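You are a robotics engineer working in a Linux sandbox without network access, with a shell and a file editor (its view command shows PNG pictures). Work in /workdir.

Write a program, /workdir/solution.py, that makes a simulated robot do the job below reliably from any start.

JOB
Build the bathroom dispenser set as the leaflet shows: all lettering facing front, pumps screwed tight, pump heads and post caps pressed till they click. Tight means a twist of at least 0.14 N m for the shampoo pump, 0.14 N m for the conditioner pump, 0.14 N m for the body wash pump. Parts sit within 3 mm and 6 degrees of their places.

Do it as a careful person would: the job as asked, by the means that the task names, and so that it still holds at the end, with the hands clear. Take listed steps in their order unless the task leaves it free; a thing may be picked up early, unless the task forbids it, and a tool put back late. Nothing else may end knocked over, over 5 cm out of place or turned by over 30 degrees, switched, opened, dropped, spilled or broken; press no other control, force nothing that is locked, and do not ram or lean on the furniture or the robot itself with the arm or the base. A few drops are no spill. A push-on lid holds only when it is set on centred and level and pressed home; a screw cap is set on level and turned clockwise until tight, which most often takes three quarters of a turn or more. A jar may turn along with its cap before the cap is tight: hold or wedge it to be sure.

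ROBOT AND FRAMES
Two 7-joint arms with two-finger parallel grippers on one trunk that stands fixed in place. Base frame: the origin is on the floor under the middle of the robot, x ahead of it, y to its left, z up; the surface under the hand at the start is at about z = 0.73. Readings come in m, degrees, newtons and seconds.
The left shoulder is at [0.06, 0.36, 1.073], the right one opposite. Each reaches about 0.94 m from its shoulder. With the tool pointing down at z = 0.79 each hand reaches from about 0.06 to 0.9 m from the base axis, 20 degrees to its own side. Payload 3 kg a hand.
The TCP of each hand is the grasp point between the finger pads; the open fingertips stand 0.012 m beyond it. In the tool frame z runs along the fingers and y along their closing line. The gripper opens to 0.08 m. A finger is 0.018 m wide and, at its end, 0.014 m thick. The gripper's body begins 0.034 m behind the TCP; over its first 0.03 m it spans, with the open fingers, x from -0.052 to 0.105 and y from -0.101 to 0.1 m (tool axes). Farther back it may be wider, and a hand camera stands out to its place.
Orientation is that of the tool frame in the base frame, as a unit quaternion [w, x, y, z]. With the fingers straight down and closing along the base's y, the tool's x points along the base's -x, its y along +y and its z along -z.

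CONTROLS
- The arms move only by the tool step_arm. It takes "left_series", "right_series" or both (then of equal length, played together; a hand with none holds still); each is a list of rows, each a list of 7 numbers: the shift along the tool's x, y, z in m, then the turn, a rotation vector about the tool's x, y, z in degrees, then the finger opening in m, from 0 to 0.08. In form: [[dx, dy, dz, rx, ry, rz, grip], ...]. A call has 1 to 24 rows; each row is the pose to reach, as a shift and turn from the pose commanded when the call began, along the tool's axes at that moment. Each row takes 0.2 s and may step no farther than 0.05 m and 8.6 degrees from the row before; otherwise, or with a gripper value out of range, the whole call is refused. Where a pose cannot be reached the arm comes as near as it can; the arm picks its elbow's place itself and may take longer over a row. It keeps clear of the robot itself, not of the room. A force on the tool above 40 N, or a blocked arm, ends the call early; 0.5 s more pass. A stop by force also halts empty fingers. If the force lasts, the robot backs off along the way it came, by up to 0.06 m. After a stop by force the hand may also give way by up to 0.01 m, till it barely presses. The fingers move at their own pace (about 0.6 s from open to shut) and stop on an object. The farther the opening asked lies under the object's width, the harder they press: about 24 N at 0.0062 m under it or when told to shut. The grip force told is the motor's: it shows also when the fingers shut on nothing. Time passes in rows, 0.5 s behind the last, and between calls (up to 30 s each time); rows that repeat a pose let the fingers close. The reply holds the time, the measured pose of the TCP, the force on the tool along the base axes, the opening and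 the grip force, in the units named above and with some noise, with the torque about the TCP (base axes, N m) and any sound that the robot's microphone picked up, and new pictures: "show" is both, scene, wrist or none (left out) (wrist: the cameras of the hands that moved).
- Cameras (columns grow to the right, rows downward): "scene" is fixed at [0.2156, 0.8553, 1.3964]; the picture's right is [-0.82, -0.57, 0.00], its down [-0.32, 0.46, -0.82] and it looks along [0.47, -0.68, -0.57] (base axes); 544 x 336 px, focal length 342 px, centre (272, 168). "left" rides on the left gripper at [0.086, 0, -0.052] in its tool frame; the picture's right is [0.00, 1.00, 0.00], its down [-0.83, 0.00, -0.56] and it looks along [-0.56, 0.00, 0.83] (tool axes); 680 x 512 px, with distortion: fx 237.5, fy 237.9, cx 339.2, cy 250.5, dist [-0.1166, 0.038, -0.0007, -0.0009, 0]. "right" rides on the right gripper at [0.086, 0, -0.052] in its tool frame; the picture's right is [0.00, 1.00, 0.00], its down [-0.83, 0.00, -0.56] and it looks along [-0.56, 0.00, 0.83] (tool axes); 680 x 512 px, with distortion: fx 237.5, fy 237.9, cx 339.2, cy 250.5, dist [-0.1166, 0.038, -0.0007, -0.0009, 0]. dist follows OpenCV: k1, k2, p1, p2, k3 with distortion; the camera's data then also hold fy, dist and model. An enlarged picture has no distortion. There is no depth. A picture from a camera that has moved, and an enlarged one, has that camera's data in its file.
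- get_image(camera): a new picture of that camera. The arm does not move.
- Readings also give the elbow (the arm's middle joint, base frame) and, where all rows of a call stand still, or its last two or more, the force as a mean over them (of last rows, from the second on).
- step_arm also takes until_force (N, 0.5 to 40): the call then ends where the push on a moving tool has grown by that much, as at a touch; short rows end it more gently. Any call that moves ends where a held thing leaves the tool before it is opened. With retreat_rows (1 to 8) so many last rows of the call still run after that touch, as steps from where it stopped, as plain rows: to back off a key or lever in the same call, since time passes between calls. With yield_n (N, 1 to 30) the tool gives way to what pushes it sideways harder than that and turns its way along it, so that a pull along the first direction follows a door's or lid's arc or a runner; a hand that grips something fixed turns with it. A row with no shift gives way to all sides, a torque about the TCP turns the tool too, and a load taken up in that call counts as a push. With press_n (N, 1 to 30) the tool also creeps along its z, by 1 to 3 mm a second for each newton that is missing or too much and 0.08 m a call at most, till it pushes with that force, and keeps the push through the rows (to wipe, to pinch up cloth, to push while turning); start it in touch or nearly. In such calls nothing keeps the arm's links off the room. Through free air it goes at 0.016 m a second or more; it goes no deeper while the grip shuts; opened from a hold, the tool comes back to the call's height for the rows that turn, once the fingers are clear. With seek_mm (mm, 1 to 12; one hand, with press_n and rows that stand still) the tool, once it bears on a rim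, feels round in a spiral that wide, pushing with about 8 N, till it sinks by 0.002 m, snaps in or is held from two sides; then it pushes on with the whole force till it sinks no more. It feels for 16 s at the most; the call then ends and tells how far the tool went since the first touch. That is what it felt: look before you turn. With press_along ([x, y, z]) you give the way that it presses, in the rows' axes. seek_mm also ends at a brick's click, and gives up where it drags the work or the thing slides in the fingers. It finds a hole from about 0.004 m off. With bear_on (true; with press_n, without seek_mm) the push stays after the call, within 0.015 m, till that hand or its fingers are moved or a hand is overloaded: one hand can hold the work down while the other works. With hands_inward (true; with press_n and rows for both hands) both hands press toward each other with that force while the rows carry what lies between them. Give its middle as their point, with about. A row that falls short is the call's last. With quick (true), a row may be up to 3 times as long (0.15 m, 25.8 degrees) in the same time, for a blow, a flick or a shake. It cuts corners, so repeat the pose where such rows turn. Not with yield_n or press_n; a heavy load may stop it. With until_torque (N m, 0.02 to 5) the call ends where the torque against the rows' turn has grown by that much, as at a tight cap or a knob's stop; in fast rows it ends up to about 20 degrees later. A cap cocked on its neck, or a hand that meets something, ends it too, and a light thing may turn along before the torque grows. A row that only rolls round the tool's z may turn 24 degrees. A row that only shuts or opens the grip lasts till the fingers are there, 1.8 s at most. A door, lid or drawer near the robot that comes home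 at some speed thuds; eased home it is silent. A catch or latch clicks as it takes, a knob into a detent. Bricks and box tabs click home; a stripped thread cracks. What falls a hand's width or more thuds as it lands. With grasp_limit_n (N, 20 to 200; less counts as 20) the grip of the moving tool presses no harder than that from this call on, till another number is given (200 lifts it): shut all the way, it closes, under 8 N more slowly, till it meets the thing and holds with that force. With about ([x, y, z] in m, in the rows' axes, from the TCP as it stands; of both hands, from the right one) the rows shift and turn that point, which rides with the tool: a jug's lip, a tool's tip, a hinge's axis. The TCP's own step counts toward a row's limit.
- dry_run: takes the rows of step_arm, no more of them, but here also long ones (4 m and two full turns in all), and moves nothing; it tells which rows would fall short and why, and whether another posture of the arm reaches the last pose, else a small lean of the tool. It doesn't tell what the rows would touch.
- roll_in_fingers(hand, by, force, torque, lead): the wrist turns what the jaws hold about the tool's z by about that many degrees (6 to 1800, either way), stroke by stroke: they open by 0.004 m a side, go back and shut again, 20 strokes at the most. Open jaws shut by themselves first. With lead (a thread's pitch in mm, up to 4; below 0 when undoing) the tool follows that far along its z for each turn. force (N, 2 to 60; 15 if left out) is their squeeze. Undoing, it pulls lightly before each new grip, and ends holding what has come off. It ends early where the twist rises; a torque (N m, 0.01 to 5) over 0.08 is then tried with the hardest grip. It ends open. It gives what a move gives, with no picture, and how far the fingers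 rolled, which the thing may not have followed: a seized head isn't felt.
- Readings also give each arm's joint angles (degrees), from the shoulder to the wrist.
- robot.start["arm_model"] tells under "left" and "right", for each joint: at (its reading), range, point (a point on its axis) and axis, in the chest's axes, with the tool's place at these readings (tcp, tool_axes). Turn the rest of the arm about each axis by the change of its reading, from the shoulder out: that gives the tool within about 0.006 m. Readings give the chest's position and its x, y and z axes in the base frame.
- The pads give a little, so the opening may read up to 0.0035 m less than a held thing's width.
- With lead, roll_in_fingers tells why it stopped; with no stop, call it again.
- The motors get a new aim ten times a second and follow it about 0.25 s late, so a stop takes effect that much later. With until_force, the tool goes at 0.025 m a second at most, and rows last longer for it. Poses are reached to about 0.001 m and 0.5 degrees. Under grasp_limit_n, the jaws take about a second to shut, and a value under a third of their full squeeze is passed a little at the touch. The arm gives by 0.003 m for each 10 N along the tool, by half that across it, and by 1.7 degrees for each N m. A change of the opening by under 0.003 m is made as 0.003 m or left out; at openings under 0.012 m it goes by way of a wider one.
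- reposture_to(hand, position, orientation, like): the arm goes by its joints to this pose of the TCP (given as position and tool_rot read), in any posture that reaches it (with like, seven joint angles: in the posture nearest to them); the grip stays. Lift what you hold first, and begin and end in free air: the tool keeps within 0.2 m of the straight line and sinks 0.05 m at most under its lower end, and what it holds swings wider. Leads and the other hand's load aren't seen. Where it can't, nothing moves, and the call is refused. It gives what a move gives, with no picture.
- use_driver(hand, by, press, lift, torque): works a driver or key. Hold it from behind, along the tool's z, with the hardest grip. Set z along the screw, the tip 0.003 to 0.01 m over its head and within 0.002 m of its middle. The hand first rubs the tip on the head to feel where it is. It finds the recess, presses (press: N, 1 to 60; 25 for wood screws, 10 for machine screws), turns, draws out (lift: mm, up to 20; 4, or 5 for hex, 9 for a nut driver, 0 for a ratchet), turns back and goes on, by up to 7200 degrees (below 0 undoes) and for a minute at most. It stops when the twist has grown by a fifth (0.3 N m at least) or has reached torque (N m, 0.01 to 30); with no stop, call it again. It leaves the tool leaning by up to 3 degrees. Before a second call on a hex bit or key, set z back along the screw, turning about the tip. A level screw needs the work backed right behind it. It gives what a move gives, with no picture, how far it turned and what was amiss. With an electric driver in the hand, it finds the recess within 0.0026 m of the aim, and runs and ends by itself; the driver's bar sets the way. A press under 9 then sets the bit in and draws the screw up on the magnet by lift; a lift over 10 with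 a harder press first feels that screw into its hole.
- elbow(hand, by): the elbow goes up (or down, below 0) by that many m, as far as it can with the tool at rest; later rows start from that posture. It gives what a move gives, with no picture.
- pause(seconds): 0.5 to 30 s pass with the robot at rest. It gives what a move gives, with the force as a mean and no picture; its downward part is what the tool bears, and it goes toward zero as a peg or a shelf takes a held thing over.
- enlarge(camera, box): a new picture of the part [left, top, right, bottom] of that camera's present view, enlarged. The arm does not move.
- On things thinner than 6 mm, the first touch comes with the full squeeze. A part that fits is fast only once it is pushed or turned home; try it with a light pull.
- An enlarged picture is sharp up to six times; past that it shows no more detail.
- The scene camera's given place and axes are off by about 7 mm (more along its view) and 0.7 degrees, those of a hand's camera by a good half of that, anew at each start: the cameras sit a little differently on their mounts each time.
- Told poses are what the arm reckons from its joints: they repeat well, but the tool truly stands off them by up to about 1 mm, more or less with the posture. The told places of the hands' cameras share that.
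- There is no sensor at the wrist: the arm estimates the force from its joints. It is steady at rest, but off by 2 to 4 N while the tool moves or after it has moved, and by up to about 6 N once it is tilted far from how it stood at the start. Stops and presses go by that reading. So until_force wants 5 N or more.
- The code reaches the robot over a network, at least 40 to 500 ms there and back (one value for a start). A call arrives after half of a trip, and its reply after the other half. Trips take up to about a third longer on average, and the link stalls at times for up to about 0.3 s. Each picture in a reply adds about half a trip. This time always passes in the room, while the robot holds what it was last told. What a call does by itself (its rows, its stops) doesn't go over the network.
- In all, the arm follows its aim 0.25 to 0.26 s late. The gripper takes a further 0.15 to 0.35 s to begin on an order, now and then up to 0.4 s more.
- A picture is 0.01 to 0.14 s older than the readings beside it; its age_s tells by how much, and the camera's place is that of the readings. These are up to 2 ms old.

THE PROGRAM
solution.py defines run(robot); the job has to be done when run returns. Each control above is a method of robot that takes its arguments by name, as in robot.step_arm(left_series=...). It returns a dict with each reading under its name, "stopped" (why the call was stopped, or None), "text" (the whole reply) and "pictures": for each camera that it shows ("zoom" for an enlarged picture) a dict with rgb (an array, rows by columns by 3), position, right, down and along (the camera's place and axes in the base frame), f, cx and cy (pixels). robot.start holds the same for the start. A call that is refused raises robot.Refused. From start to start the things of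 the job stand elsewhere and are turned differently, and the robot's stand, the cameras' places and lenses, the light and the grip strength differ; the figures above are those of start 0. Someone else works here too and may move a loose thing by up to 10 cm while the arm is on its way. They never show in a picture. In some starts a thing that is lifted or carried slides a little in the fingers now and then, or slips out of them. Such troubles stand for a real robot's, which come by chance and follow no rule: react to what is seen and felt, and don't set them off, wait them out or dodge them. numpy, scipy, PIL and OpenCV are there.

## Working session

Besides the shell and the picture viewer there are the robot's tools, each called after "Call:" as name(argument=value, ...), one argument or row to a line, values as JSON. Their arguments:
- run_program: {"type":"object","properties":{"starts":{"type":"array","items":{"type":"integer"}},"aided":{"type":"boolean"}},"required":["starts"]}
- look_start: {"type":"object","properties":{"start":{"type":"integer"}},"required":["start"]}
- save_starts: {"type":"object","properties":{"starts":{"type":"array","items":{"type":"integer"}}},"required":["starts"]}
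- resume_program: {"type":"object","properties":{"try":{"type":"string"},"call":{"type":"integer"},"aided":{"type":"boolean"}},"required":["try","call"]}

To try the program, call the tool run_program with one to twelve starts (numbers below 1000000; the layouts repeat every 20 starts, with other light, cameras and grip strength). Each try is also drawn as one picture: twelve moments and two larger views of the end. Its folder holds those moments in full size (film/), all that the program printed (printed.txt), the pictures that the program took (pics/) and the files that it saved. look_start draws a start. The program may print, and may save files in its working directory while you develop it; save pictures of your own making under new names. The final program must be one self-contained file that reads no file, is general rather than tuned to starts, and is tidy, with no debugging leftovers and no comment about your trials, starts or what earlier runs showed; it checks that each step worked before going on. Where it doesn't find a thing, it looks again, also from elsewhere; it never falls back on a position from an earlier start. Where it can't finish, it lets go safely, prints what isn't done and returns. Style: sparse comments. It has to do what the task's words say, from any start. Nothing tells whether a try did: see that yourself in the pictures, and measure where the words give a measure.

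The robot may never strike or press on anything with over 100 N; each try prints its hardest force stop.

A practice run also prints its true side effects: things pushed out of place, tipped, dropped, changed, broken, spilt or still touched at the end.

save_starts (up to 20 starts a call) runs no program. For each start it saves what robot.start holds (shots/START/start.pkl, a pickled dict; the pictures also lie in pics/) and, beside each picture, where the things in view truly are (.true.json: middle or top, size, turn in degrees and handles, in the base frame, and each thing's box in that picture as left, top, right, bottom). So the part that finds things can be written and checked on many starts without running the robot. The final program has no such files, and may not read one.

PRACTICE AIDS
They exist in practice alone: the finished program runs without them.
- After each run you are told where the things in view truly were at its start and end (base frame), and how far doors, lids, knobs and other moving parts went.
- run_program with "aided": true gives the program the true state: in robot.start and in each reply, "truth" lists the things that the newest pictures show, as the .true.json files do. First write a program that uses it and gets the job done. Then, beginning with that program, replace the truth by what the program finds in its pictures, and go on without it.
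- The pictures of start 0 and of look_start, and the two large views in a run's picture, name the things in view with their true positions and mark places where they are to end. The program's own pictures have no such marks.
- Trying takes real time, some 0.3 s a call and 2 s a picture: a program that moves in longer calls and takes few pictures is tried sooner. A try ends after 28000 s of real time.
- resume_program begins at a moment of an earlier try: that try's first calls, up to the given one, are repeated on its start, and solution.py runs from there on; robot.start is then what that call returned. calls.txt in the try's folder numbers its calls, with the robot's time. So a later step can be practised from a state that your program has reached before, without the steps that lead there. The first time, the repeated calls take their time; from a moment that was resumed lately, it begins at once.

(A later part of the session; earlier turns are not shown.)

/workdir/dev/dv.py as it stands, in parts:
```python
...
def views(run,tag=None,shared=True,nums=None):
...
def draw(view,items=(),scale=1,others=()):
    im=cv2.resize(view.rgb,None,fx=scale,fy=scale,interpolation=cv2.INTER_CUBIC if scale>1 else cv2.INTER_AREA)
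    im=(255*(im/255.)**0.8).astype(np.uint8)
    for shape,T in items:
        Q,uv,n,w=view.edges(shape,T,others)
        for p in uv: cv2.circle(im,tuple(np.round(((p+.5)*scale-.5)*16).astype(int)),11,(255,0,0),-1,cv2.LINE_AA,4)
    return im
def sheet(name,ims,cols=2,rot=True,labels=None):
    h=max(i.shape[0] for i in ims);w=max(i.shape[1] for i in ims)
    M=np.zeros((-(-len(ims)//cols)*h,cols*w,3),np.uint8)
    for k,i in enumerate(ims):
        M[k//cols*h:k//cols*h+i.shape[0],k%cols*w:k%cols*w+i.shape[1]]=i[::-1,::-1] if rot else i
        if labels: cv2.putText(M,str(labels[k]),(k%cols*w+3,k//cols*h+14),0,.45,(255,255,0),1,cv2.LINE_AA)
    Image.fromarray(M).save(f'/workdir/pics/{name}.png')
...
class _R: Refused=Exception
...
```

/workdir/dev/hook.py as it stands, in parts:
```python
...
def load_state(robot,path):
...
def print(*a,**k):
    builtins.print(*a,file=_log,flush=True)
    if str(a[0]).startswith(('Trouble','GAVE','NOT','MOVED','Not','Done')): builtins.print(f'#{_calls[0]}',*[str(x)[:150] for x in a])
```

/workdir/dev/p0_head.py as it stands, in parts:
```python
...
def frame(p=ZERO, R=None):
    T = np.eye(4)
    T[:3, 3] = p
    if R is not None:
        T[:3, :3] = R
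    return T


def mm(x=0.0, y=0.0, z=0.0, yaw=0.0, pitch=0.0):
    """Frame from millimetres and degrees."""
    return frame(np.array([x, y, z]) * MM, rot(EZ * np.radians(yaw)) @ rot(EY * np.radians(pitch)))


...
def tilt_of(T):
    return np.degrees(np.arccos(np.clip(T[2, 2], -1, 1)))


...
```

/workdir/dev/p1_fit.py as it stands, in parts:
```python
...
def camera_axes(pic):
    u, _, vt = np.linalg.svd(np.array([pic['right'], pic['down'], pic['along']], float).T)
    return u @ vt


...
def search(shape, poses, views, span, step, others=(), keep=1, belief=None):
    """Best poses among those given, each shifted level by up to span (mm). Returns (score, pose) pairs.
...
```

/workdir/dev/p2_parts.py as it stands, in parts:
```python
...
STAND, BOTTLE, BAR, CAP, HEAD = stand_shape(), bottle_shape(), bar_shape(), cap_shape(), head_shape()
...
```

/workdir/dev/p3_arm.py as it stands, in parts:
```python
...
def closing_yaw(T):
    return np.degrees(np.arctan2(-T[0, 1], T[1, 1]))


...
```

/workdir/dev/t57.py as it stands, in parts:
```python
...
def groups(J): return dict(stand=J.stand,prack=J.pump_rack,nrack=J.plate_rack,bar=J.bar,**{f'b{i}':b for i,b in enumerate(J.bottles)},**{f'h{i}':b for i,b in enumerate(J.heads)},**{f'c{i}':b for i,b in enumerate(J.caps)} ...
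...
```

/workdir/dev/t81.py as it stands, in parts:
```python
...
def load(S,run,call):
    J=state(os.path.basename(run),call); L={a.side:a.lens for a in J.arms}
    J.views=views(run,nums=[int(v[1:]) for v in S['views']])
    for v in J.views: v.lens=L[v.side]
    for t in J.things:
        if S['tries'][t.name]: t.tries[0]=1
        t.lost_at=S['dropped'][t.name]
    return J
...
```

```bash
cd /workdir/runs/050_start91; sed -n '132,166p' log.txt | cut -c1-150; echo ...; sed -n '462,530p' log.txt | grep -v "cand \|face " | cut -c1-200; cat /workdir/dev/sh.py
```

```text
  #161 v39 t377 c55 bears   [ 0.2 -0.3  3.6] [ 1.6 -0.3  6.1] 0 
  #162 v39 t379 c55 bears   [ 0.4 -0.2  2.8] [-0.6  0.7  1.9] 4 
  #163 v39 t381 c55 bears   [ 0.7 -0.2  2.5] [-0.1  1.6  3.9] 4 
  #164 v39 t383 c55 bears   [ 0.5 -0.4  2.8] [ 0.  -0.5  4.5] 4 
  #165 v39 t385 c55 bears   [ 0.  -0.2  2.4] [ 1.8 -0.3  3.6] 4 
  #166 v39 t387 c55 bears   [ 0.  -0.4  2.7] [ 0.9 -0.5  3.6] 4 
  #167 v39 t389 c55 bears   [ 0.4 -0.4  2.8] [ 2.2 -0.9  3.6] 4 
  #168 v39 t391 c55 bears   [ 0.5 -0.3  2.5] [-0.5 -1.8  5.6] 4 
  #169 v39 t393 c55 bears   [ 0.5 -0.6  2.6] [-0.1  0.3  4.3] 4 
  #170 v39 t395 c55 bears   [ 0.4 -0.4  2.4] [-1.5  2.5  2.9] 4 
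  #171 v39 t397 c56 bears   [ 0.4 -0.1  2.7] [-0.9  0.4  3.9] 4 
  #172 v39 t399 c56 bears   [ 0.3 -0.5  2.6] [ 0.5 -0.3  1.7] 4 
  #173 v39 t401 c56 bears   [-0.  -0.2  2.5] [ 0.2 -0.6  1.5] 4 
  #174 v39 t403 c56 bears   [-0.5  0.   1.6] [ 0.7 -0.1  1.4] 4 
  #175 v39 t406 c56 bears   [ 0.  -0.3  2.7] [0.5 1.3 4.6] 4 
  #176 v39 t408 c56 bears   [0.2 0.2 2.6] [-0.5 -0.5  2.7] 4 
  #177 v39 t410 c56 bears   [0.3 0.2 2.5] [-0.2 -0.2  5.2] 4 
  #178 v39 t412 c56 bears   [-0.2 -0.1  2.6] [-1.1  0.5  3.4] 4 
  #179 v39 t414 c56 bears   [0.3 0.1 2.4] [-1.   2.4  3.8] 4 
  #180 v39 t416 c56 bears   [0.  0.3 1.7] [-0.8  0.9  3.1] 4 
  #181 v39 t418 c56 bears   [ 0.4 -0.1  2.6] [ 1.1 -0.1  5.6] 4 
  #182 v39 t420 c56 bears   [ 0.1 -0.1  2.7] [0.6 0.  2.6] 4 
  #183 v39 t422 c56 bears   [0.  0.1 2.7] [1.8 1.  3.3] 4 
  #184 v39 t424 c56 bears   [-0.1 -0.2  2.7] [1.4 0.2 3.6] 4 
  #185 v39 t426 c56 bears   [0.1 0.3 2.7] [0.4 1.6 4.4] 4 
  #186 v39 t428 c56 bears   [ 0.3 -0.   2.7] [2.  0.8 4.5] 4 
  #187 v39 t430 c56 bears   [-0.2 -0.  -0.1] [ 0.8 -0.3 -2.8] 4 
  #188 v39 t431 c56 bears   [-0.3 -0.1 -0.4] [ 1.1 -0.6 -4.1] 0 
  #189 v39 t432 c56 bears   [-0.4 -0.1 -0.4] [ 0.2 -1.8 -1.6] 0 
  #190 v39 t433 c56 bears   [-0.3 -0.3 -0.4] [ 1.2 -0.1 -2. ] 0 
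  #191 v39 t435 c56 bears   [-0.1 -0.1 -0.7] [ 0.4 -0.4 -1.5] 0 
  #192 v39 t436 c56 bears   [-0.1 -0.2 -0.3] [-0.8 -1.  -0.6] 0 
  #193 v39 t437 c56 bears   [-0.5 -0.1 -0.4] [ 1.7 -0.6 -1.3] 0 
  #194 v39 t438 c56 bears   [-0.4  0.2 -0. ] [ 0.7 -0.3 -1.8] 0 
  #198 v40 t443 c56 sight lock bar (577.4 -0.5 843.2 y-90.1 t0.0) 0.520 placed (-0.5 -1.5 3.5 y-0.3 t0.0) 0.31 0.52 0.32  | err 1.4 -0.5 4.2 y-0.1 tru
...
  #542 v82 t1165 c110 bears   [-0.6  0.3 -0.3] [ 0.1  0.4 -1.7] 0 
  #543 v82 t1166 c110 bears   [-0.4  0.2 -0.2] [ 0.3 -0.3 -1.7] 0 
  #544 v82 t1167 c110 bears   [-0.6  0.3 -0.3] [-0.1  0.5 -1.8] 0 
  #545 v82 t1168 c110 bears   [-0.4 -0.1  0. ] [ 0.4 -0.9 -2.4] 0 
  #570 v92 t1212 c113 found stand (560.6 0.4 729.2 y-89.8 t0.0) 0.773  | err 0.6 0.4 -1.3 y0.2 truetilt 0
== state 570 before lock bar
  #570 v92 t1212 c121 pick lock bar (577.9 -6.0 843.2 y-90.0 t0.0) left 0.415 (0.0 0.0 9.0 y180.0 t165.0) -6 
  #573 v93 t1228 c121 sight lock bar (577.3 -2.9 843.2 y-89.9 t0.0) 0.487  | err 1.3 -2.9 4.2 y0.1 truetilt 0
  #574 v94 t1228 c121 sight lock bar (575.4 -3.0 843.2 y-90.0 t0.0) 0.468  | err -0.6 -3.0 4.2 y0.0 truetilt 0
  #575 v94 t1233 c121 felt   0.7 left [ 1.7  0.1 -0.1] 
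  #576 v94 t1235 c121 gripped   39.600 31.100 
  #579 v94 t1241 c122 felt   0.5 left [ 3.3 -0.3 -0.4] 
  #580 v95 t1241 c124 holdfits   0.35/0.0/-0.1 0.61/0.0/0.0 0.61/0.0/0.0 0.61/0.0/0.0 0.61/0.0/0.0 0.61/0.0/0.0 
  #580 v95 t1241 c124 sight lock bar (686.0 0.9 870.6 y-89.8 t0.0) 0.609 hold (-0.0 -0.7 -5.4 y0.0 t0.0)  | err -0.0 -3.1 -1.4 y0.2 truetilt 0
  #581 v96 t1241 c124 sight stand (558.3 0.2 729.1 y-90.0 t0.0) 0.864  | err -1.7 0.2 -1.4 y0.0 truetilt 0
  #583 v96 t1252 c124 felt   0.5 left [ 1.8 -1.8 -0.5] 
  #584 v96 t1254 c124 felt   0.4 left [ 2.2 -1.3  0.1] 
  #585 v96 t1255 c124 bears   [ 0.2 -0.2  0.3] [ 1.5 -1.7 -0.3] 0 
  #586 v96 t1257 c124 bears   [ 0.4 -0.2  1.7] [ 1.5 -0.9  4.4] 0 
  #587 v96 t1259 c124 bears   [ 0.2 -0.8  3.1] [ 0.3 -0.4  3.6] 4 
  #588 v96 t1261 c124 bears   [ 0.7 -0.5  2.9] [-0.5  0.5  4.7] 4 
  #589 v96 t1263 c124 bears   [ 0.5 -0.8  3. ] [ 1.1 -0.5  5.2] 4 
  #590 v96 t1265 c124 bears   [ 0.6 -0.2  3.2] [1.2 0.1 2.6] 4 
  #591 v96 t1267 c124 bears   [ 0.3 -0.4  3. ] [1.  0.5 5.1] 4 
  #592 v96 t1269 c124 bears   [-0.  -0.4  3. ] [0.6 1.3 4.9] 4 
  #593 v96 t1271 c124 bears   [ 0.6 -0.3  2.9] [ 0.7 -1.1  4.8] 4 
  #594 v96 t1273 c124 bears   [ 0.6 -0.8  2.9] [-1.5 -3.4  2.1] 4 
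  #595 v96 t1275 c124 bears   [ 1.1 -0.2  2.7] [ 2.2 -2.2  4.2] 4 
  #596 v96 t1277 c124 bears   [ 0.2 -0.5  2.9] [0.4 0.  5.4] 4 
  #597 v96 t1279 c124 bears   [ 0.6 -0.2  2.9] [ 0.5 -1.7  2.6] 4 
  #598 v96 t1281 c124 bears   [ 0.6 -0.8  3. ] [-0.4 -1.3  6.9] 4 
  #599 v96 t1283 c124 bears   [-0.  -0.3  3. ] [ 1.3 -0.5  4. ] 4 
  #600 v96 t1285 c124 bears   [ 0.4 -0.5  2.9] [0.6 1.1 3.3] 4 
  #601 v96 t1287 c124 bears   [ 0.6 -0.9  2.8] [0.9 0.  5. ] 4 
  #602 v96 t1289 c124 bears   [ 0.5 -0.3  3. ] [ 1.2 -1.9  3.5] 4 
  #603 v96 t1291 c124 bears   [ 0.5 -0.9  2.8] [ 0.4 -0.4  6.8] 4 
  #604 v96 t1293 c124 bears   [ 0.5 -0.5  2.8] [-0.9 -0.6  6.1] 4 
  #605 v96 t1295 c124 bears   [ 0.1 -0.4  2.8] [1.2 0.8 4.6] 4 
  #606 v96 t1297 c124 bears   [ 0.4 -0.7  2.9] [ 1.9 -1.8  2.7] 4 
  #607 v96 t1299 c124 bears   [ 0.3 -0.2  2.7] [-1.6  1.   4. ] 4 
  #608 v96 t1301 c124 bears   [-0.3 -0.8  2.9] [-0.2 -0.7  5.3] 4 
  #609 v96 t1303 c124 bears   [ 0.1 -0.4  2.8] [-0.4 -0.5  3.9] 4 
  #610 v96 t1305 c124 bears   [ 0.1 -0.7  2.8] [ 0.  -0.7  3.6] 4 
  #611 v96 t1307 c124 bears   [ 0.4 -0.6  3. ] [-0.4 -1.   4.6] 4 
  #612 v96 t1309 c124 bears   [ 0.2 -0.8  2.8] [ 1.9 -1.6  3.7] 4 
  #613 v96 t1311 c124 bears   [ 0.2 -0.3  2.7] [-0.7 -0.6  2.5] 4 
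  #614 v96 t1313 c124 bears   [0.  0.1 2.8] [ 2.4 -1.6  3.5] 4 
  #615 v96 t1315 c124 bears   [-0.3 -0.   1. ] [ 2.4 -1.  -0.8] 4 
  #616 v96 t1316 c124 bears   [-0.3 -0.1  0.7] [ 1.2 -0.4 -0.7] 0 
  #617 v96 t1318 c124 bears   [-0.2 -0.1  0.4] [ 0.1 -1.1 -1. ] 0 
  #618 v96 t1319 c124 bears   [-0.2 -0.3  0.5] [ 2.1 -3.  -0.8] 0 
  #619 v96 t1320 c124 bears   [-0.3 -0.4  0.7] [ 1.1 -1.3 -0.8] 0 
  #620 v96 t1321 c124 bears   [-0.  -0.2  0.5] [ 1.4 -1.3 -0.6] 0 
  #621 v96 t1322 c124 bears   [ 0.2 -0.4  0.4] [ 1.2 -2.5 -1.1] 0 
  #622 v96 t1324 c124 bears   [ 0.1 -0.4  0.8] [ 0.7 -1.8  0.4] 0 
  #623 v96 t1325 c124 bears   [-0.  -0.4  0.5] [ 1.  -2.9  1.1] 0 
  #627 v97 t1330 c124 sight lock bar (575.8 0.3 839.1 y-90.0 t0.0) 0.844 placed (-0.1 1.5 1.3 y0.0 t0.0) 0.73 0.84 0.38  | err -0.2 -0.7 0.1 y0.0 truetilt 0
== state 627 before left post cap
  #627 v97 t1330 c126 pick left post cap (585.7 -174.1 730.3 y127.4 t0.0) right 0.534 (0.0 0.0 16.0 y180.0 t180.0) 63 
MOVED t1352 post cap by 95 [0.585, -0.175, 0.739] y-68.0 -> [0.56, -0.267, 0.739] y-67.0 tilt 0
from dv import *
run=sys.argv[1]; run=glob.glob(f'/workdir/runs/{run}*')[0]; nums=[int(a) for a in sys.argv[2:]]
V=views(run,nums=nums,shared=False); k=1 if len(V)<=4 else .7 if len(V)<=9 else .55
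sheet('a',[draw(v,scale=k) for v in V],2 if len(V)<=4 else 3 if len(V)<=9 else 4,labels=[v.num for v in V])
```

```bash
cd /workdir/dev; cat > t86.py <<'E'
from dv import *
run=glob.glob('/workdir/runs/050_start91')[0]
J=load_state(dv._R() if False else type('R',(),{'Refused':Exception})(),run+'/state_145.pkl') if False else None
V=views(run,nums=[38,39,40,51],shared=False)
A=mm(560,0,730.5,-90); B=mm(562.9,-1,731,-89.9)
bar=A@mm(0,16,108.7)
sheet('a',[draw(V[1],[(STAND,A)],1),draw(V[1],[(STAND,B)],1),draw(V[2],[(BAR,bar)],1),draw(V[3],[(BAR,bar)],1)],2)
E
python3 t86.py; tail -30 dv.py
```

```text
    return W
def survey_runs():
    CAL=pickle.load(open('/workdir/dev/CAL.pkl','rb'))
    for run in sorted(glob.glob('/workdir/runs/01[01]_*')):
        s=int(run.split('start')[1]); V=views(run)
        for v in V: v.lens.error=CAL[s,v.side]['error']
        yield s,V
_calls=[0]
def note(*a): pass
_src=open('/workdir/dev/hook.py').read(); exec(_src[_src.index('def load_state'):_src.index('_install=Job')])
class _R: Refused=Exception
def state(run,call): return load_state(_R(),glob.glob(f'/workdir/runs/{run}*/state_{call}.pkl')[0])
def surveys():
    """(label, start, views) for every survey on record; only those before anything was moved."""
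    for s,V in survey_runs():
        vs=[v for v in V if v.tag in('survey','far')]
        for side in('left','right'):
            q=[v for v in vs if v.side==side]; q[0].lens.table=table_tint(q,.73)
        yield f'old{s}',s,vs
    for run in sorted(glob.glob('/workdir/runs/*')):
        n=int(os.path.basename(run)[:3]); s=int(run.split('start')[1])
        if n<24 or not os.path.exists(run+'/v016.pkl') or pickle.load(open(run+'/v001.pkl','rb'))['call']>10: continue
        every=run.endswith('024_start2')
        V=views(run,nums=None if every else range(1,18))
        for v in V: v.lens.table=v.d['table'] if v.num>9 else v.lens.table
        if not every: 
            d={side:[v for v in V if v.side==side][-1].d for side in('left','right')}
        yield f'{n}_{s}',s,V[:4]+V[5:9]
        if every:
            for k in range(16,56,8): yield f'{n}_{s}_{k}',s,V[k:k+8]
```

View /workdir/pics/a.png

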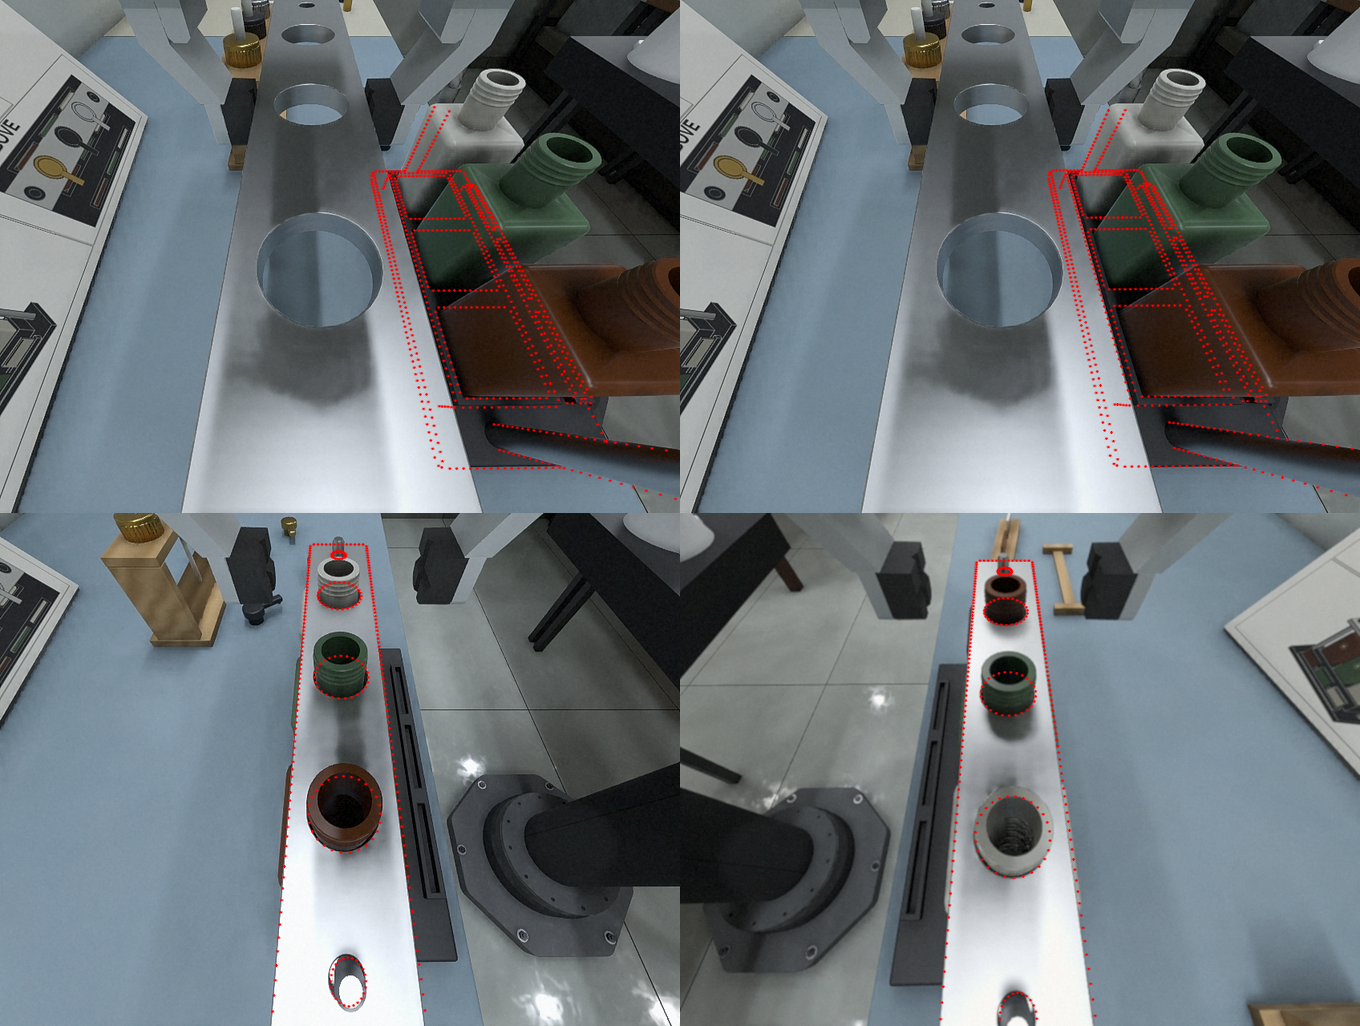

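```bash
cd /workdir/dev; cat > t87.py <<'E'
import glob,re,numpy as np,collections
R=re.compile(r'#(\d+) v(\d+) t\d+ c\d+ sight stand \((\S+) (\S+) (\S+) y(\S+) t\S+\) (\S+)\s+\| err (\S+) (\S+) (\S+) y(\S+)')
rows=[]
for f in sorted(glob.glob('/workdir/runs/0[45]*/log.txt')):
    part=None;prev=None;hold=None
    for l in open(f):
        m=re.match(r'== state \d+ before (.*)',l)
        if m: part=m.group(1)
        m=re.search(r'sight (.*?) \((\S+) (\S+) (\S+) y.* hold',l)
        if m: hold=np.array([float(m.group(k)) for k in(2,3,4)])
        m=R.search(l)
        if m:
            g=[float(x) for x in m.groups()]; a=np.radians(g[5]); side=(hold[:2]-g[2:4])@[-np.sin(a),np.cos(a)] if hold is not None else 0
            r=dict(run=f.split('/')[-2],part=part,call=g[0],v=g[1],share=g[6],e=np.hypot(g[7],g[8]),ez=g[9],yaw=g[10],side=side,p=np.array(g[2:5]))
            if prev and prev['v']==r['v']-1 and prev['call']==r['call']-1: prev['second']=r
            else: rows.append(r); prev=r
print(len(rows))
for r in rows:
    s=r.get('second')
    if s and s['share']>r['share']+.03 and np.linalg.norm(s['p']-r['p'])>1: print(r['run'],r['part'],int(r['call']),f"side {r['side']:.0f} first {r['share']:.2f} e{r['e']:.1f} z{r['ez']} second {s['share']:.2f} e{s['e']:.1f} z{s['ez']}")
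D=collections.defaultdict(list)
for r in rows:
    k=r['part'].split()[-1] if r['part'] else None
    if k in('bar','bottle'): k+=' front' if r['side']<0 else ' rear'
    s=r.get('second'); q=s if s and s['share']>r['share']+.03 else r
    D[k].append((q['share'],q['e'],abs(q['ez']),abs(q['yaw'])))
for k,v in D.items():
    v=np.array(v); print(k,len(v),'share',np.percentile(v[:,0],(0,5,50)).round(2),'err',np.percentile(v[:,1],(50,90,99,100)).round(1),'z',np.percentile(v[:,2],(50,90,100)).round(1),'yaw',np.percentile(v[:,3],(50,90,100)).round(1))
E
python3 t87.py
```

```text
778
040_start16 body wash name plate 372 side -40 first 0.54 e0.6 z-0.8 second 0.63 e0.8 z-0.2
042_start20 conditioner pump head 404 side 16 first 0.44 e0.7 z-0.4 second 0.64 e1.1 z-0.1
042_start20 body wash pump head 432 side 16 first 0.58 e0.6 z-0.1 second 0.84 e2.0 z-0.2
042_start24 conditioner bottle 103 side 86 first 0.45 e1.8 z0.7 second 0.71 e0.2 z-1.0
042_start29 body wash name plate 492 side -41 first 0.32 e1.2 z-0.3 second 0.69 e4.0 z0.2
042_start29 body wash name plate 507 side -44 first 0.49 e3.4 z0.4 second 0.65 e0.7 z0.1
046_start55 shampoo name plate 695 side -43 first 0.58 e1.7 z0.5 second 0.68 e0.5 z-0.2
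046_start59 body wash bottle 112 side 86 first 0.68 e0.8 z0.4 second 0.72 e2.1 z-0.6
049_start72 body wash name plate 780 side -41 first 0.59 e0.6 z0.5 second 0.70 e2.4 z-0.0
049_start73 shampoo name plate 552 side -43 first 0.54 e1.2 z0.3 second 0.67 e3.5 z1.0
049_start73 shampoo name plate 574 side -38 first 0.48 e5.1 z0.4 second 0.69 e0.7 z0.5
050_start85 shampoo name plate 511 side -42 first 0.59 e1.2 z1.0 second 0.70 e0.5 z0.4
050_start91 lock bar 154 side 127 first 0.71 e0.9 z0.6 second 0.75 e3.1 z0.5
050_start91 right post cap 705 side 17 first 0.47 e0.8 z-0.9 second 0.66 e2.0 z-1.3
050_start91 shampoo pump 727 side 16 first 0.42 e2.3 z-0.8 second 0.82 e0.4 z-0.6
050_start91 body wash name plate 1030 side -41 first 0.63 e0.7 z0.9 second 0.66 e1.5 z0.4
plate 274 share [0.56 0.61 0.67] err [0.6 1.1 1.8 4. ] z [0.3 0.7 1.4] yaw [0.1 0.3 0.9]
None 66 share [0.6  0.63 0.9 ] err [0.6 1.  1.6 1.8] z [0.2 0.4 1. ] yaw [0.2 0.3 0.5]
bottle front 44 share [0.6  0.66 0.85] err [0.6 1.  1.7 1.8] z [0.2 0.7 1.2] yaw [0.2 0.3 0.4]
bar front 20 share [0.68 0.7  0.81] err [0.6 1.  1.1 1.1] z [0.2 0.4 1.1] yaw [0.2 0.3 0.4]
cap 64 share [0.56 0.68 0.82] err [0.6 1.  1.9 2. ] z [0.4 0.8 1.3] yaw [0.1 0.3 0.5]
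pump 116 share [0.64 0.82 0.88] err [0.7 1.2 1.4 1.4] z [0.3 0.7 0.9] yaw [0.1 0.3 0.5]
head 97 share [0.57 0.64 0.84] err [0.7 1.2 2.  2. ] z [0.3 0.7 1. ] yaw [0.1 0.3 0.4]
bottle rear 70 share [0.62 0.65 0.74] err [0.6 1.1 1.6 2.1] z [0.2 0.6 1.1] yaw [0.1 0.3 0.4]
bar rear 27 share [0.54 0.61 0.67] err [0.9 1.5 2.7 3.1] z [0.3 1.  1.4] yaw [0.2 0.3 0.5]
```

```bash
cd /workdir/runs; grep -n "^  #49[0-3] \|^  #50[5-8] " 042_start29/log.txt | cut -c1-200; grep -n "^  #55[0-3] \|^  #57[3-6] " 049_start73/log.txt | cut -c1-200;  grep -n "^  #70[3-7] \|^  #72[5-9] " 050_start91/log.txt | cut -c1-200; grep calibrated 042_start29/log.txt 049_start73/log.txt 049_start72/log.txt 050_start91/log.txt | cut -c1-220
```

```text
360:  #490 v94 t1202 c85 felt   0.4 left [-0.4 -0.4  0.2] 
361:  #491 v95 t1202 c87 holdfits   0.42/0.0/0.1 0.92/0.0/-0.1 0.92/0.0/-0.1 0.75/5.6/-0.2 0.93/2.0/-0.1 0.78/2.2/-0.1 
362:  #491 v95 t1202 c87 sight body wash name plate (432.4 27.5 756.9 y-115.8 t0.2) 0.919 hold (-0.2 0.0 -4.4 y-0.1 t0.0)  | err 0.3 -1.5 0.9 y0.2 truetilt 0
363:  #492 v96 t1202 c87 sight stand (495.6 63.9 730.2 y-115.6 t0.0) 0.323  | err -0.4 -1.1 -0.3 y0.4 truetilt 0
364:  #493 v97 t1202 c87 sight stand (497.9 61.5 730.7 y-115.8 t0.0) 0.691  | err 1.9 -3.5 0.2 y0.2 truetilt 0
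373:  #507 v98 t1236 c88 sight stand (498.2 62.4 730.9 y-115.7 t0.0) 0.486  | err 2.2 -2.6 0.4 y0.3 truetilt 0
374:  #508 v99 t1236 c88 sight stand (495.4 65.4 730.5 y-115.8 t0.0) 0.649  | err -0.6 0.4 0.1 y0.2 truetilt 0
406:  #550 v109 t1394 c160 felt   0.5 left [-0.9  1.5  1.8] 
407:  #551 v110 t1394 c163 holdfits   0.54/0.0/-0.2 0.81/0.0/-0.1 0.54/0.0/-0.2 0.93/3.1/0.0 0.80/0.1/-0.1 0.71/5.8/-0.0 
408:  #551 v110 t1394 c163 sight shampoo name plate (498.1 61.3 761.5 y-89.9 t0.1) 0.809 hold (0.1 0.0 -0.9 y-0.1 t0.0)  | err -1.9 0.3 -0.5 y0.1 truetilt 0
409:  #552 v111 t1394 c163 sight stand (540.2 -0.8 730.8 y-90.4 t0.0) 0.535  | err 1.2 0.2 0.3 y-0.4 truetilt 0
410:  #553 v112 t1394 c164 sight stand (536.8 1.7 731.5 y-89.9 t0.0) 0.666  | err -2.2 2.7 1.0 y0.1 truetilt 0
427:  #574 v113 t1440 c164 sight stand (536.0 3.1 730.9 y-89.8 t0.0) 0.481  | err -3.0 4.1 0.4 y0.2 truetilt 0
428:  #575 v114 t1440 c165 sight stand (538.6 -0.4 730.9 y-89.9 t0.0) 0.690  | err -0.4 0.6 0.5 y0.1 truetilt 0
429:  #576 v115 t1440 c165 overhang shampoo name plate  -0.400 [ -2. -80. 228.]  | err -0.5 0.5 0.9 y0.1 truetilt 0 
587:  #703 v118 t1526 c161 felt   0.3 left [ 0.1  0.3 -0.4] 
588:  #704 v119 t1526 c163 holdfits   0.80/0.0/0.0 0.80/0.0/0.0 0.40/0.0/-0.0 0.80/0.1/0.0 0.71/2.6/0.0 0.58/2.6/-0.0 
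589:  #704 v119 t1526 c163 sight right post cap (576.8 -106.3 869.3 y-169.5 t0.0) 0.797 hold (0.0 0.5 -0.1 y0.0 t0.0)  | err -0.2 -0.3 -0.2 y0.0 truetilt 1
590:  #705 v120 t1526 c163 sight stand (559.2 -0.2 729.6 y-89.7 t0.0) 0.470  | err -0.8 -0.2 -0.9 y0.3 truetilt 0
591:  #706 v121 t1526 c164 sight stand (558.0 -0.1 729.2 y-89.6 t0.0) 0.656  | err -2.0 -0.1 -1.3 y0.4 truetilt 0
592:  #707 v121 t1531 c164 felt   0.6 left [ 1.3 -0.2 -0.4] 
607:  #726 v124 t1566 c166 holdfits   0.71/0.0/0.0 0.71/0.0/0.0 0.72/0.0/0.0 0.72/0.2/0.0 0.61/6.0/0.0 0.51/2.7/-0.0 
608:  #726 v124 t1566 c166 sight shampoo pump (573.3 62.8 958.7 y-29.4 t0.2) 0.716 hold (0.0 0.0 -0.0 y0.0 t0.0)  | err 0.2 0.9 -0.6 y0.0 truetilt 0
609:  #727 v125 t1566 c166 sight stand (557.7 0.4 729.7 y-89.9 t0.0) 0.420  | err -2.3 0.4 -0.8 y0.1 truetilt 0
610:  #728 v126 t1566 c167 sight stand (559.8 0.4 729.9 y-89.9 t0.0) 0.823  | err -0.2 0.4 -0.6 y0.1 truetilt 0
611:  #729 v127 t1566 c167 sight shampoo bottle (576.3 62.3 741.6 y-89.5 t0.0) 0.598  | err 0.3 0.3 0.5 y0.5 truetilt 0
042_start29/log.txt:  #32 v15 t63 c6 calibrated left stand (495.7 65.1 729.9 y-115.7 t0.0) 0.855 [ 1.5  1.9  4.1 -1.  -1.5 -8.4]  | err -0.3 0.1 -0.6 y0.3 truetilt 0
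042_start29/log.txt:  #43 v18 t92 c8 calibrated right stand (495.7 65.9 730.1 y-115.6 t0.0) 0.805 [ 1.7  4.1  1.7 -8.  -0.6  5.5]  | err -0.3 0.9 -0.4 y0.4 truetilt 0
049_start73/log.txt:  #32 v15 t64 c7 calibrated left stand (629.7 -87.1 730.3 y-2.6 t0.0) 0.880 [ 1.7  3.2 -4.2 -5.8  4.5 -2. ]  | err -0.3 -0.1 -0.2 y0.4 truetilt 0
049_start73/log.txt:  #43 v18 t94 c8 calibrated right stand (629.8 -87.0 730.9 y-2.6 t0.0) 0.823 [ 0.2 -4.3  2.4 -7.1  1.1 -1.6]  | err -0.2 -0.0 0.4 y0.4 truetilt 0
049_start72/log.txt:  #32 v15 t59 c7 calibrated left stand (585.0 121.8 730.4 y-127.0 t0.0) 0.863 [-0.2 -1.9  5.5 -1.5  7.9 -4.9]  | err 0.0 -0.2 -0.1 y-0.0 truetilt 0
049_start72/log.txt:  #43 v18 t87 c8 calibrated right stand (585.0 120.5 730.0 y-127.2 t0.0) 0.875 [-4.6  0.6  2.6 -9.6  2.2  6.8]  | err -0.0 -1.5 -0.5 y-0.2 truetilt 0
050_start91/log.txt:  #33 v15 t64 c7 calibrated left stand (693.4 20.5 730.9 y-57.2 t0.0) 0.848 [ 2.6 -0.6  2.8  2.4 -3.1 -0.3]  | err 0.4 -0.5 0.4 y-0.2 truetilt 0
050_start91/log.txt:  #43 v18 t90 c9 calibrated right stand (693.1 21.2 730.3 y-57.2 t0.0) 0.811 [ 2.4  2.2  7.7  1.4 -7.  -1.7]  | err 0.1 0.2 -0.2 y-0.2 truetilt 0
```

```bash
cd /workdir/dev; cat > t88.py <<'E'
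from dv import *
for run,nums in (('050_start94',range(92,101)),('050_start94',range(112,120)),('050_start88',range(100,108)),('050_start91',range(153,160)),('050_start91',range(169,175)),('049_start72',range(192,200))):
    print(run)
    for n in nums:
        f=f'/workdir/runs/{run}/v{n:03d}.pkl'; d=pickle.load(open(f,'rb'))
        R=camera_axes(d['pic'])@d['mount'][:3,:3].T; T=frame(d['tcp'],R)
        print('  ',n,d['call'],d['side'],np.round(d['tcp'],3),'lean',round(180-tilt_of(T)),'cy',round(closing_yaw(T)),np.round(d['joints']))
E
python3 t88.py; python3 - <<'E'
import pickle
S=pickle.load(open('/workdir/shots/0/start.pkl','rb'))
print(S['arm_model']['left']['range'])
E
sed -n '362,381p' ../runs/050_start94/log.txt | cut -c1-200
```

```text
050_start94
   92 453 right [ 0.575 -0.022  0.917] lean 0 cy 0 [ 20.  23.  14. 112.  -8.  46.  38.]
   93 454 right [ 0.575 -0.022  0.917] lean 0 cy 0 [ 20.  23.  14. 112.  -8.  46.  38.]
   94 455 right [ 0.575 -0.022  0.917] lean 0 cy 0 [ 20.  23.  14. 112.  -8.  46.  38.]
   95 466 right [ 0.576 -0.022  0.949] lean 0 cy 0 [ 20.  20.  14. 111.  -7.  50.  38.]
   96 471 left [0.534 0.346 0.809] lean 26 cy -10 [  15.   22.   -6.  134.  131.    2. -130.]
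   97 478 left [0.513 0.101 0.787] lean 26 cy 0 [ 59.  38. -17. 116. 138. -12. -93.]
   98 479 left [0.513 0.101 0.787] lean 26 cy 0 [ 59.  38. -17. 116. 138. -12. -93.]
   99 480 left [0.513 0.101 0.787] lean 26 cy 0 [ 59.  38. -17. 116. 138. -12. -93.]
   100 496 right [ 0.48 -0.4   1.09] lean 0 cy 20 [  5. -23. -10. 139.  -4.  64. -22.]
050_start94
   112 520 left [0.526 0.101 0.918] lean 0 cy -15 [  7.  11.  22. 130.  -6.  40.  19.]
   113 523 left [0.532 0.449 0.844] lean 0 cy -30 [-15.  13.   4. 141.  -2.  26. -40.]
   114 526 left [0.55  0.426 0.809] lean 26 cy -10 [ -13.   24.   12.  132.  117.    0. -130.]
   115 533 left [ 0.514 -0.022  0.788] lean 26 cy 0 [ 57.  49.  -7.  92. 145. -28. -97.]
   116 534 left [ 0.514 -0.022  0.788] lean 26 cy 0 [ 57.  49.  -7.  92. 145. -28. -97.]
   117 535 left [ 0.514 -0.022  0.788] lean 26 cy 0 [ 57.  49.  -7.  92. 145. -28. -97.]
   118 549 right [ 0.5  -0.45  1.09] lean 0 cy 0 [-21. -18.   9. 135.   3.  63. -14.]
   119 551 right [ 0.72  -0.421  1.09 ] lean 0 cy 0 [-16.  20.  12.  89.  -4.  71.  -3.]
050_start88
   100 482 left [ 0.532 -0.055  0.919] lean 0 cy -45 [  6.  30.  38. 108. -24.  50.  12.]
   101 483 left [ 0.532 -0.055  0.919] lean 0 cy -45 [  6.  30.  38. 108. -24.  50.  12.]
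   102 486 left [0.462 0.172 0.846] lean 0 cy -60 [-18.  12.  40. 148. -18.  24. -22.]
   103 490 left [0.46  0.13  0.819] lean 26 cy -4 [-102.  -24.  138.  156.   -1.  -15.   39.]
   104 495 left [ 0.57  -0.004  0.798] lean 26 cy -50 [-127.  -51.  146.   98. -103.  -33.   99.]
   105 496 left [ 0.57  -0.004  0.798] lean 26 cy -50 [-127.  -51.  146.   98. -103.  -33.   99.]
   106 497 left [ 0.57  -0.004  0.798] lean 26 cy -50 [-127.  -51.  146.   98. -103.  -33.   99.]
   107 511 right [ 0.46  -0.5    1.091] lean 0 cy -20 [-17. -22.  -2. 139.  -1.  63.   2.]
050_start91
   153 908 right [ 0.575 -0.062  0.919] lean 0 cy 28 [ 62.  23. -33. 116.  17.  46.  -9.]
   154 909 right [ 0.575 -0.062  0.919] lean 0 cy 28 [ 62.  23. -33. 116.  17.  46.  -9.]
   155 920 right [ 0.576 -0.061  0.951] lean 0 cy 28 [ 63.  20. -35. 115.  15.  49.  -8.]
   156 926 left [0.551 0.349 0.809] lean 26 cy -7 [-35.  32.  44. 146.  49. -25. -58.]
   157 933 left [0.513 0.062 0.787] lean 26 cy 0 [ 43.  39.   7. 116. 105. -24. -63.]
   158 934 left [0.513 0.062 0.787] lean 26 cy 0 [ 43.  39.   7. 116. 105. -24. -63.]
   159 948 right [ 0.48 -0.4   1.09] lean 0 cy 20 [-15. -23.   9. 140.   4.  63. -29.]
050_start91
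   169 971 left [0.526 0.059 0.918] lean 0 cy -15 [  9.  15.  24. 126.  -9.  41.  24.]
   170 972 left [0.526 0.059 0.918] lean 0 cy -15 [  9.  15.  24. 126.  -9.  41.  24.]
   171 975 left [0.543 0.452 0.845] lean 0 cy -30 [-16.  14.   5. 139.  -3.  27. -38.]
   172 978 left [0.561 0.431 0.81 ] lean 26 cy -7 [ -14.   25.   13.  129.  118.   -2. -128.]
   173 987 left [0.587 0.427 0.791] lean 26 cy -7 [ -22.   33.   20.  118.  135.   -6. -150.]
   174 1000 right [ 0.5  -0.45  1.09] lean 0 cy 0 [-21. -18.   9. 135.   3.  63. -14.]
049_start72
   192 812 right [0.522 0.091 0.917] lean 0 cy -30 [ 63.  28. -21. 105.  13.  49.  66.]
   193 816 right [0.574 0.231 0.901] lean 0 cy 135 [ 45.  57.   8.  56.  -7.  68. -83.]
   194 817 right [0.574 0.231 0.901] lean 0 cy 135 [ 45.  57.   8.  56.  -7.  68. -83.]
   195 822 left [0.477 0.311 0.82 ] lean 23 cy 7 [-131.  -19.  137.  162.  -20.  -20.   37.]
   196 827 left [0.549 0.149 0.798] lean 23 cy -37 [-152.  -33.  162.  125.  -94.  -19.   75.]
   197 828 left [0.549 0.149 0.798] lean 23 cy -37 [-152.  -33.  162.  125.  -94.  -19.   75.]
   198 829 left [0.549 0.149 0.798] lean 23 cy -37 [-152.  -33.  162.  125.  -94.  -19.   75.]
   199 847 right [ 0.5  -0.45  1.09] lean 0 cy 0 [  5. -18. -16. 135.  -5.  63.  -7.]
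[[-164.0, 164.0], [-99.0, 99.0], [-164.0, 164.0], [6.0, 174.0], [-164.0, 164.0], [-33.0, 179.0], [-209.0, 119.0]]
  #470 v95 t1199 c125 felt   0.4 left [ 1.   1.9 -0.2] 
  #471 v96 t1199 c125 sight shampoo name plate (563.4 340.8 733.6 y-100.1 t0.0) 0.925  | err 0.4 -0.2 -0.4 y-0.1 truetilt 0
  #472 v96 t1204 c125 felt   0.6 left [1.1 1.  0. ] 
  #473 v96 t1206 c125 gripped   49.300 30.200 
  #477 v96 t1220 c125 felt   0.2 left [-0.1  0.5 -1.4] 
  #478 v97 t1220 c127 holdfits   0.92/0.0/-0.1 0.92/0.0/-0.1 0.92/0.0/-0.1 0.81/2.9/0.1 0.91/0.2/-0.1 0.72/6.0/0.1 
  #478 v97 t1220 c127 sight shampoo name plate (518.7 101.6 761.7 y-89.9 t0.1) 0.921 hold (0.0 -0.0 0.4 y-0.1 t0.0)  | err 0.7 0.6 -0.3 y0.1 truetilt 0
  #479 v98 t1220 c127 sight stand (560.2 39.9 730.4 y-89.9 t0.0) 0.685  | err 0.2 -0.1 -0.1 y0.1 truetilt 0
  #480 v99 t1220 c127 sight stand (560.2 39.9 730.4 y-89.9 t0.0) 0.672  | err 0.2 -0.1 -0.1 y0.1 truetilt 0
  #481 v99 t1225 c127 felt   0.5 left [ 1.6  2.4 -0.2] 
  #482 v99 t1227 c127 bears   [ 0.3 -0.1  0.4] [ 1.7  2.2 -0.3] 0 
  #483 v99 t1228 c127 bears   [ 0.3 -0.1  0.8] [1.9 2.2 0.3] 0 
  #484 v99 t1230 c127 bears   [ 0.4 -0.1  0.7] [1.5 1.2 0. ] 0 
  #485 v99 t1231 c127 bears   [ 0.  -0.5  0.7] [3.5 1.5 0. ] 0 
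      #488 step_arm {} stopped: None {'left hand out of reach, approached as far as the arm can': 'row 6 (row 6: joint 5, 6 at its end (1 is at the shoulder); short by 0.013 m and 0.0 degrees)'}
Trouble: the left arm fell short by 12 mm and 0 degrees.
      #489 step_arm {'until_force': 15} stopped: None {'left hand out of reach, approached as far as the arm can': 'row 2 (row 2: joint 5, 6 at its end (1 is at the shoulder); short by 0.013 m and 1.0
      #491 reposture_to {} stopped: None {}
      #494 reposture_to {} stopped: None {}
      #506 reposture_to {} stopped: None {}
```

```bash
cd /workdir; grep -l dry_run dev/*.py dev/old/*/*.py 2>/dev/null | head; grep -l "dry_run" runs/*/calls.txt | head -5; f=$(grep -l "dry_run" runs/*/calls.txt | head -1); d=$(dirname $f); grep -i -m6 -A3 "dry\|row" $d/printed.txt | cut -c1-600
```

```text
dev/x3.py
runs/007_start0/calls.txt
runs/028_start9/calls.txt
runs/029_start9/calls.txt
{'stopped': None, 'every row is in reach': '', 'pictures': {}} every row is in reach
{'stopped': None, 'left hand would fall short': 'row 1 (row 1: the arm is stretched; short by 0.179 m and 0.0 degrees; no clear posture reaches the last pose from here)', 'pictures': {}} left hand would fall short: row 1 (row 1: the arm is stretched; short by 0.179 m and 0.0 degrees; no clear posture reaches the last pose from here)
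{'stopped': None, 'every row is in reach': '', 'pictures': {}} every row is in reach
{'stopped': None, 'left hand would fall short': 'row 1 (row 1: joint 7 at its end (1 is at the shoulder); short by 0.0 m and 26.0 degrees; another posture of the arm reaches the last pose)', 'pictures': {}} left hand would fall short: row 1 (row 1: joint 7 at its end (1 is at the shoulder); short by 0.0 m and 26.0 degrees; another posture of the arm reaches the last pose)
{'stopped': None, 'time_s': 68.8, 'left_position': [0.4993, 0.3004, 0.9999], 'left_tool_rot': [0.001, 0.0, 1.0, 0.0], 'left_wrist_force': [0.8, 1.9, 0.0], 'left_torque': [-0.03, 0.15, 0.12], 'left_gripper_width': 0.08, 'left_gripper_force': 0.0, 'left_joint angles': [-0.3, -12.5, 8.0, 143.9, 2.3, 48.4, 6.0], 'left_elbow': [0.071, 0.349, 1.3989], 'right_position': [0.5498, -0.3999, 1.05], 'right_tool_rot': [0.0, 0.0, 1.0, 0.0], 'right_wrist_force': [-0.2, 0.3, -1.0], 'right_torque': [0.08, 0.24, 0.07], 'right_gripper_width': 0.08, 'right_gripper_force': 0.0, 'right_joint angles': [1.5, -8.2, -6
```

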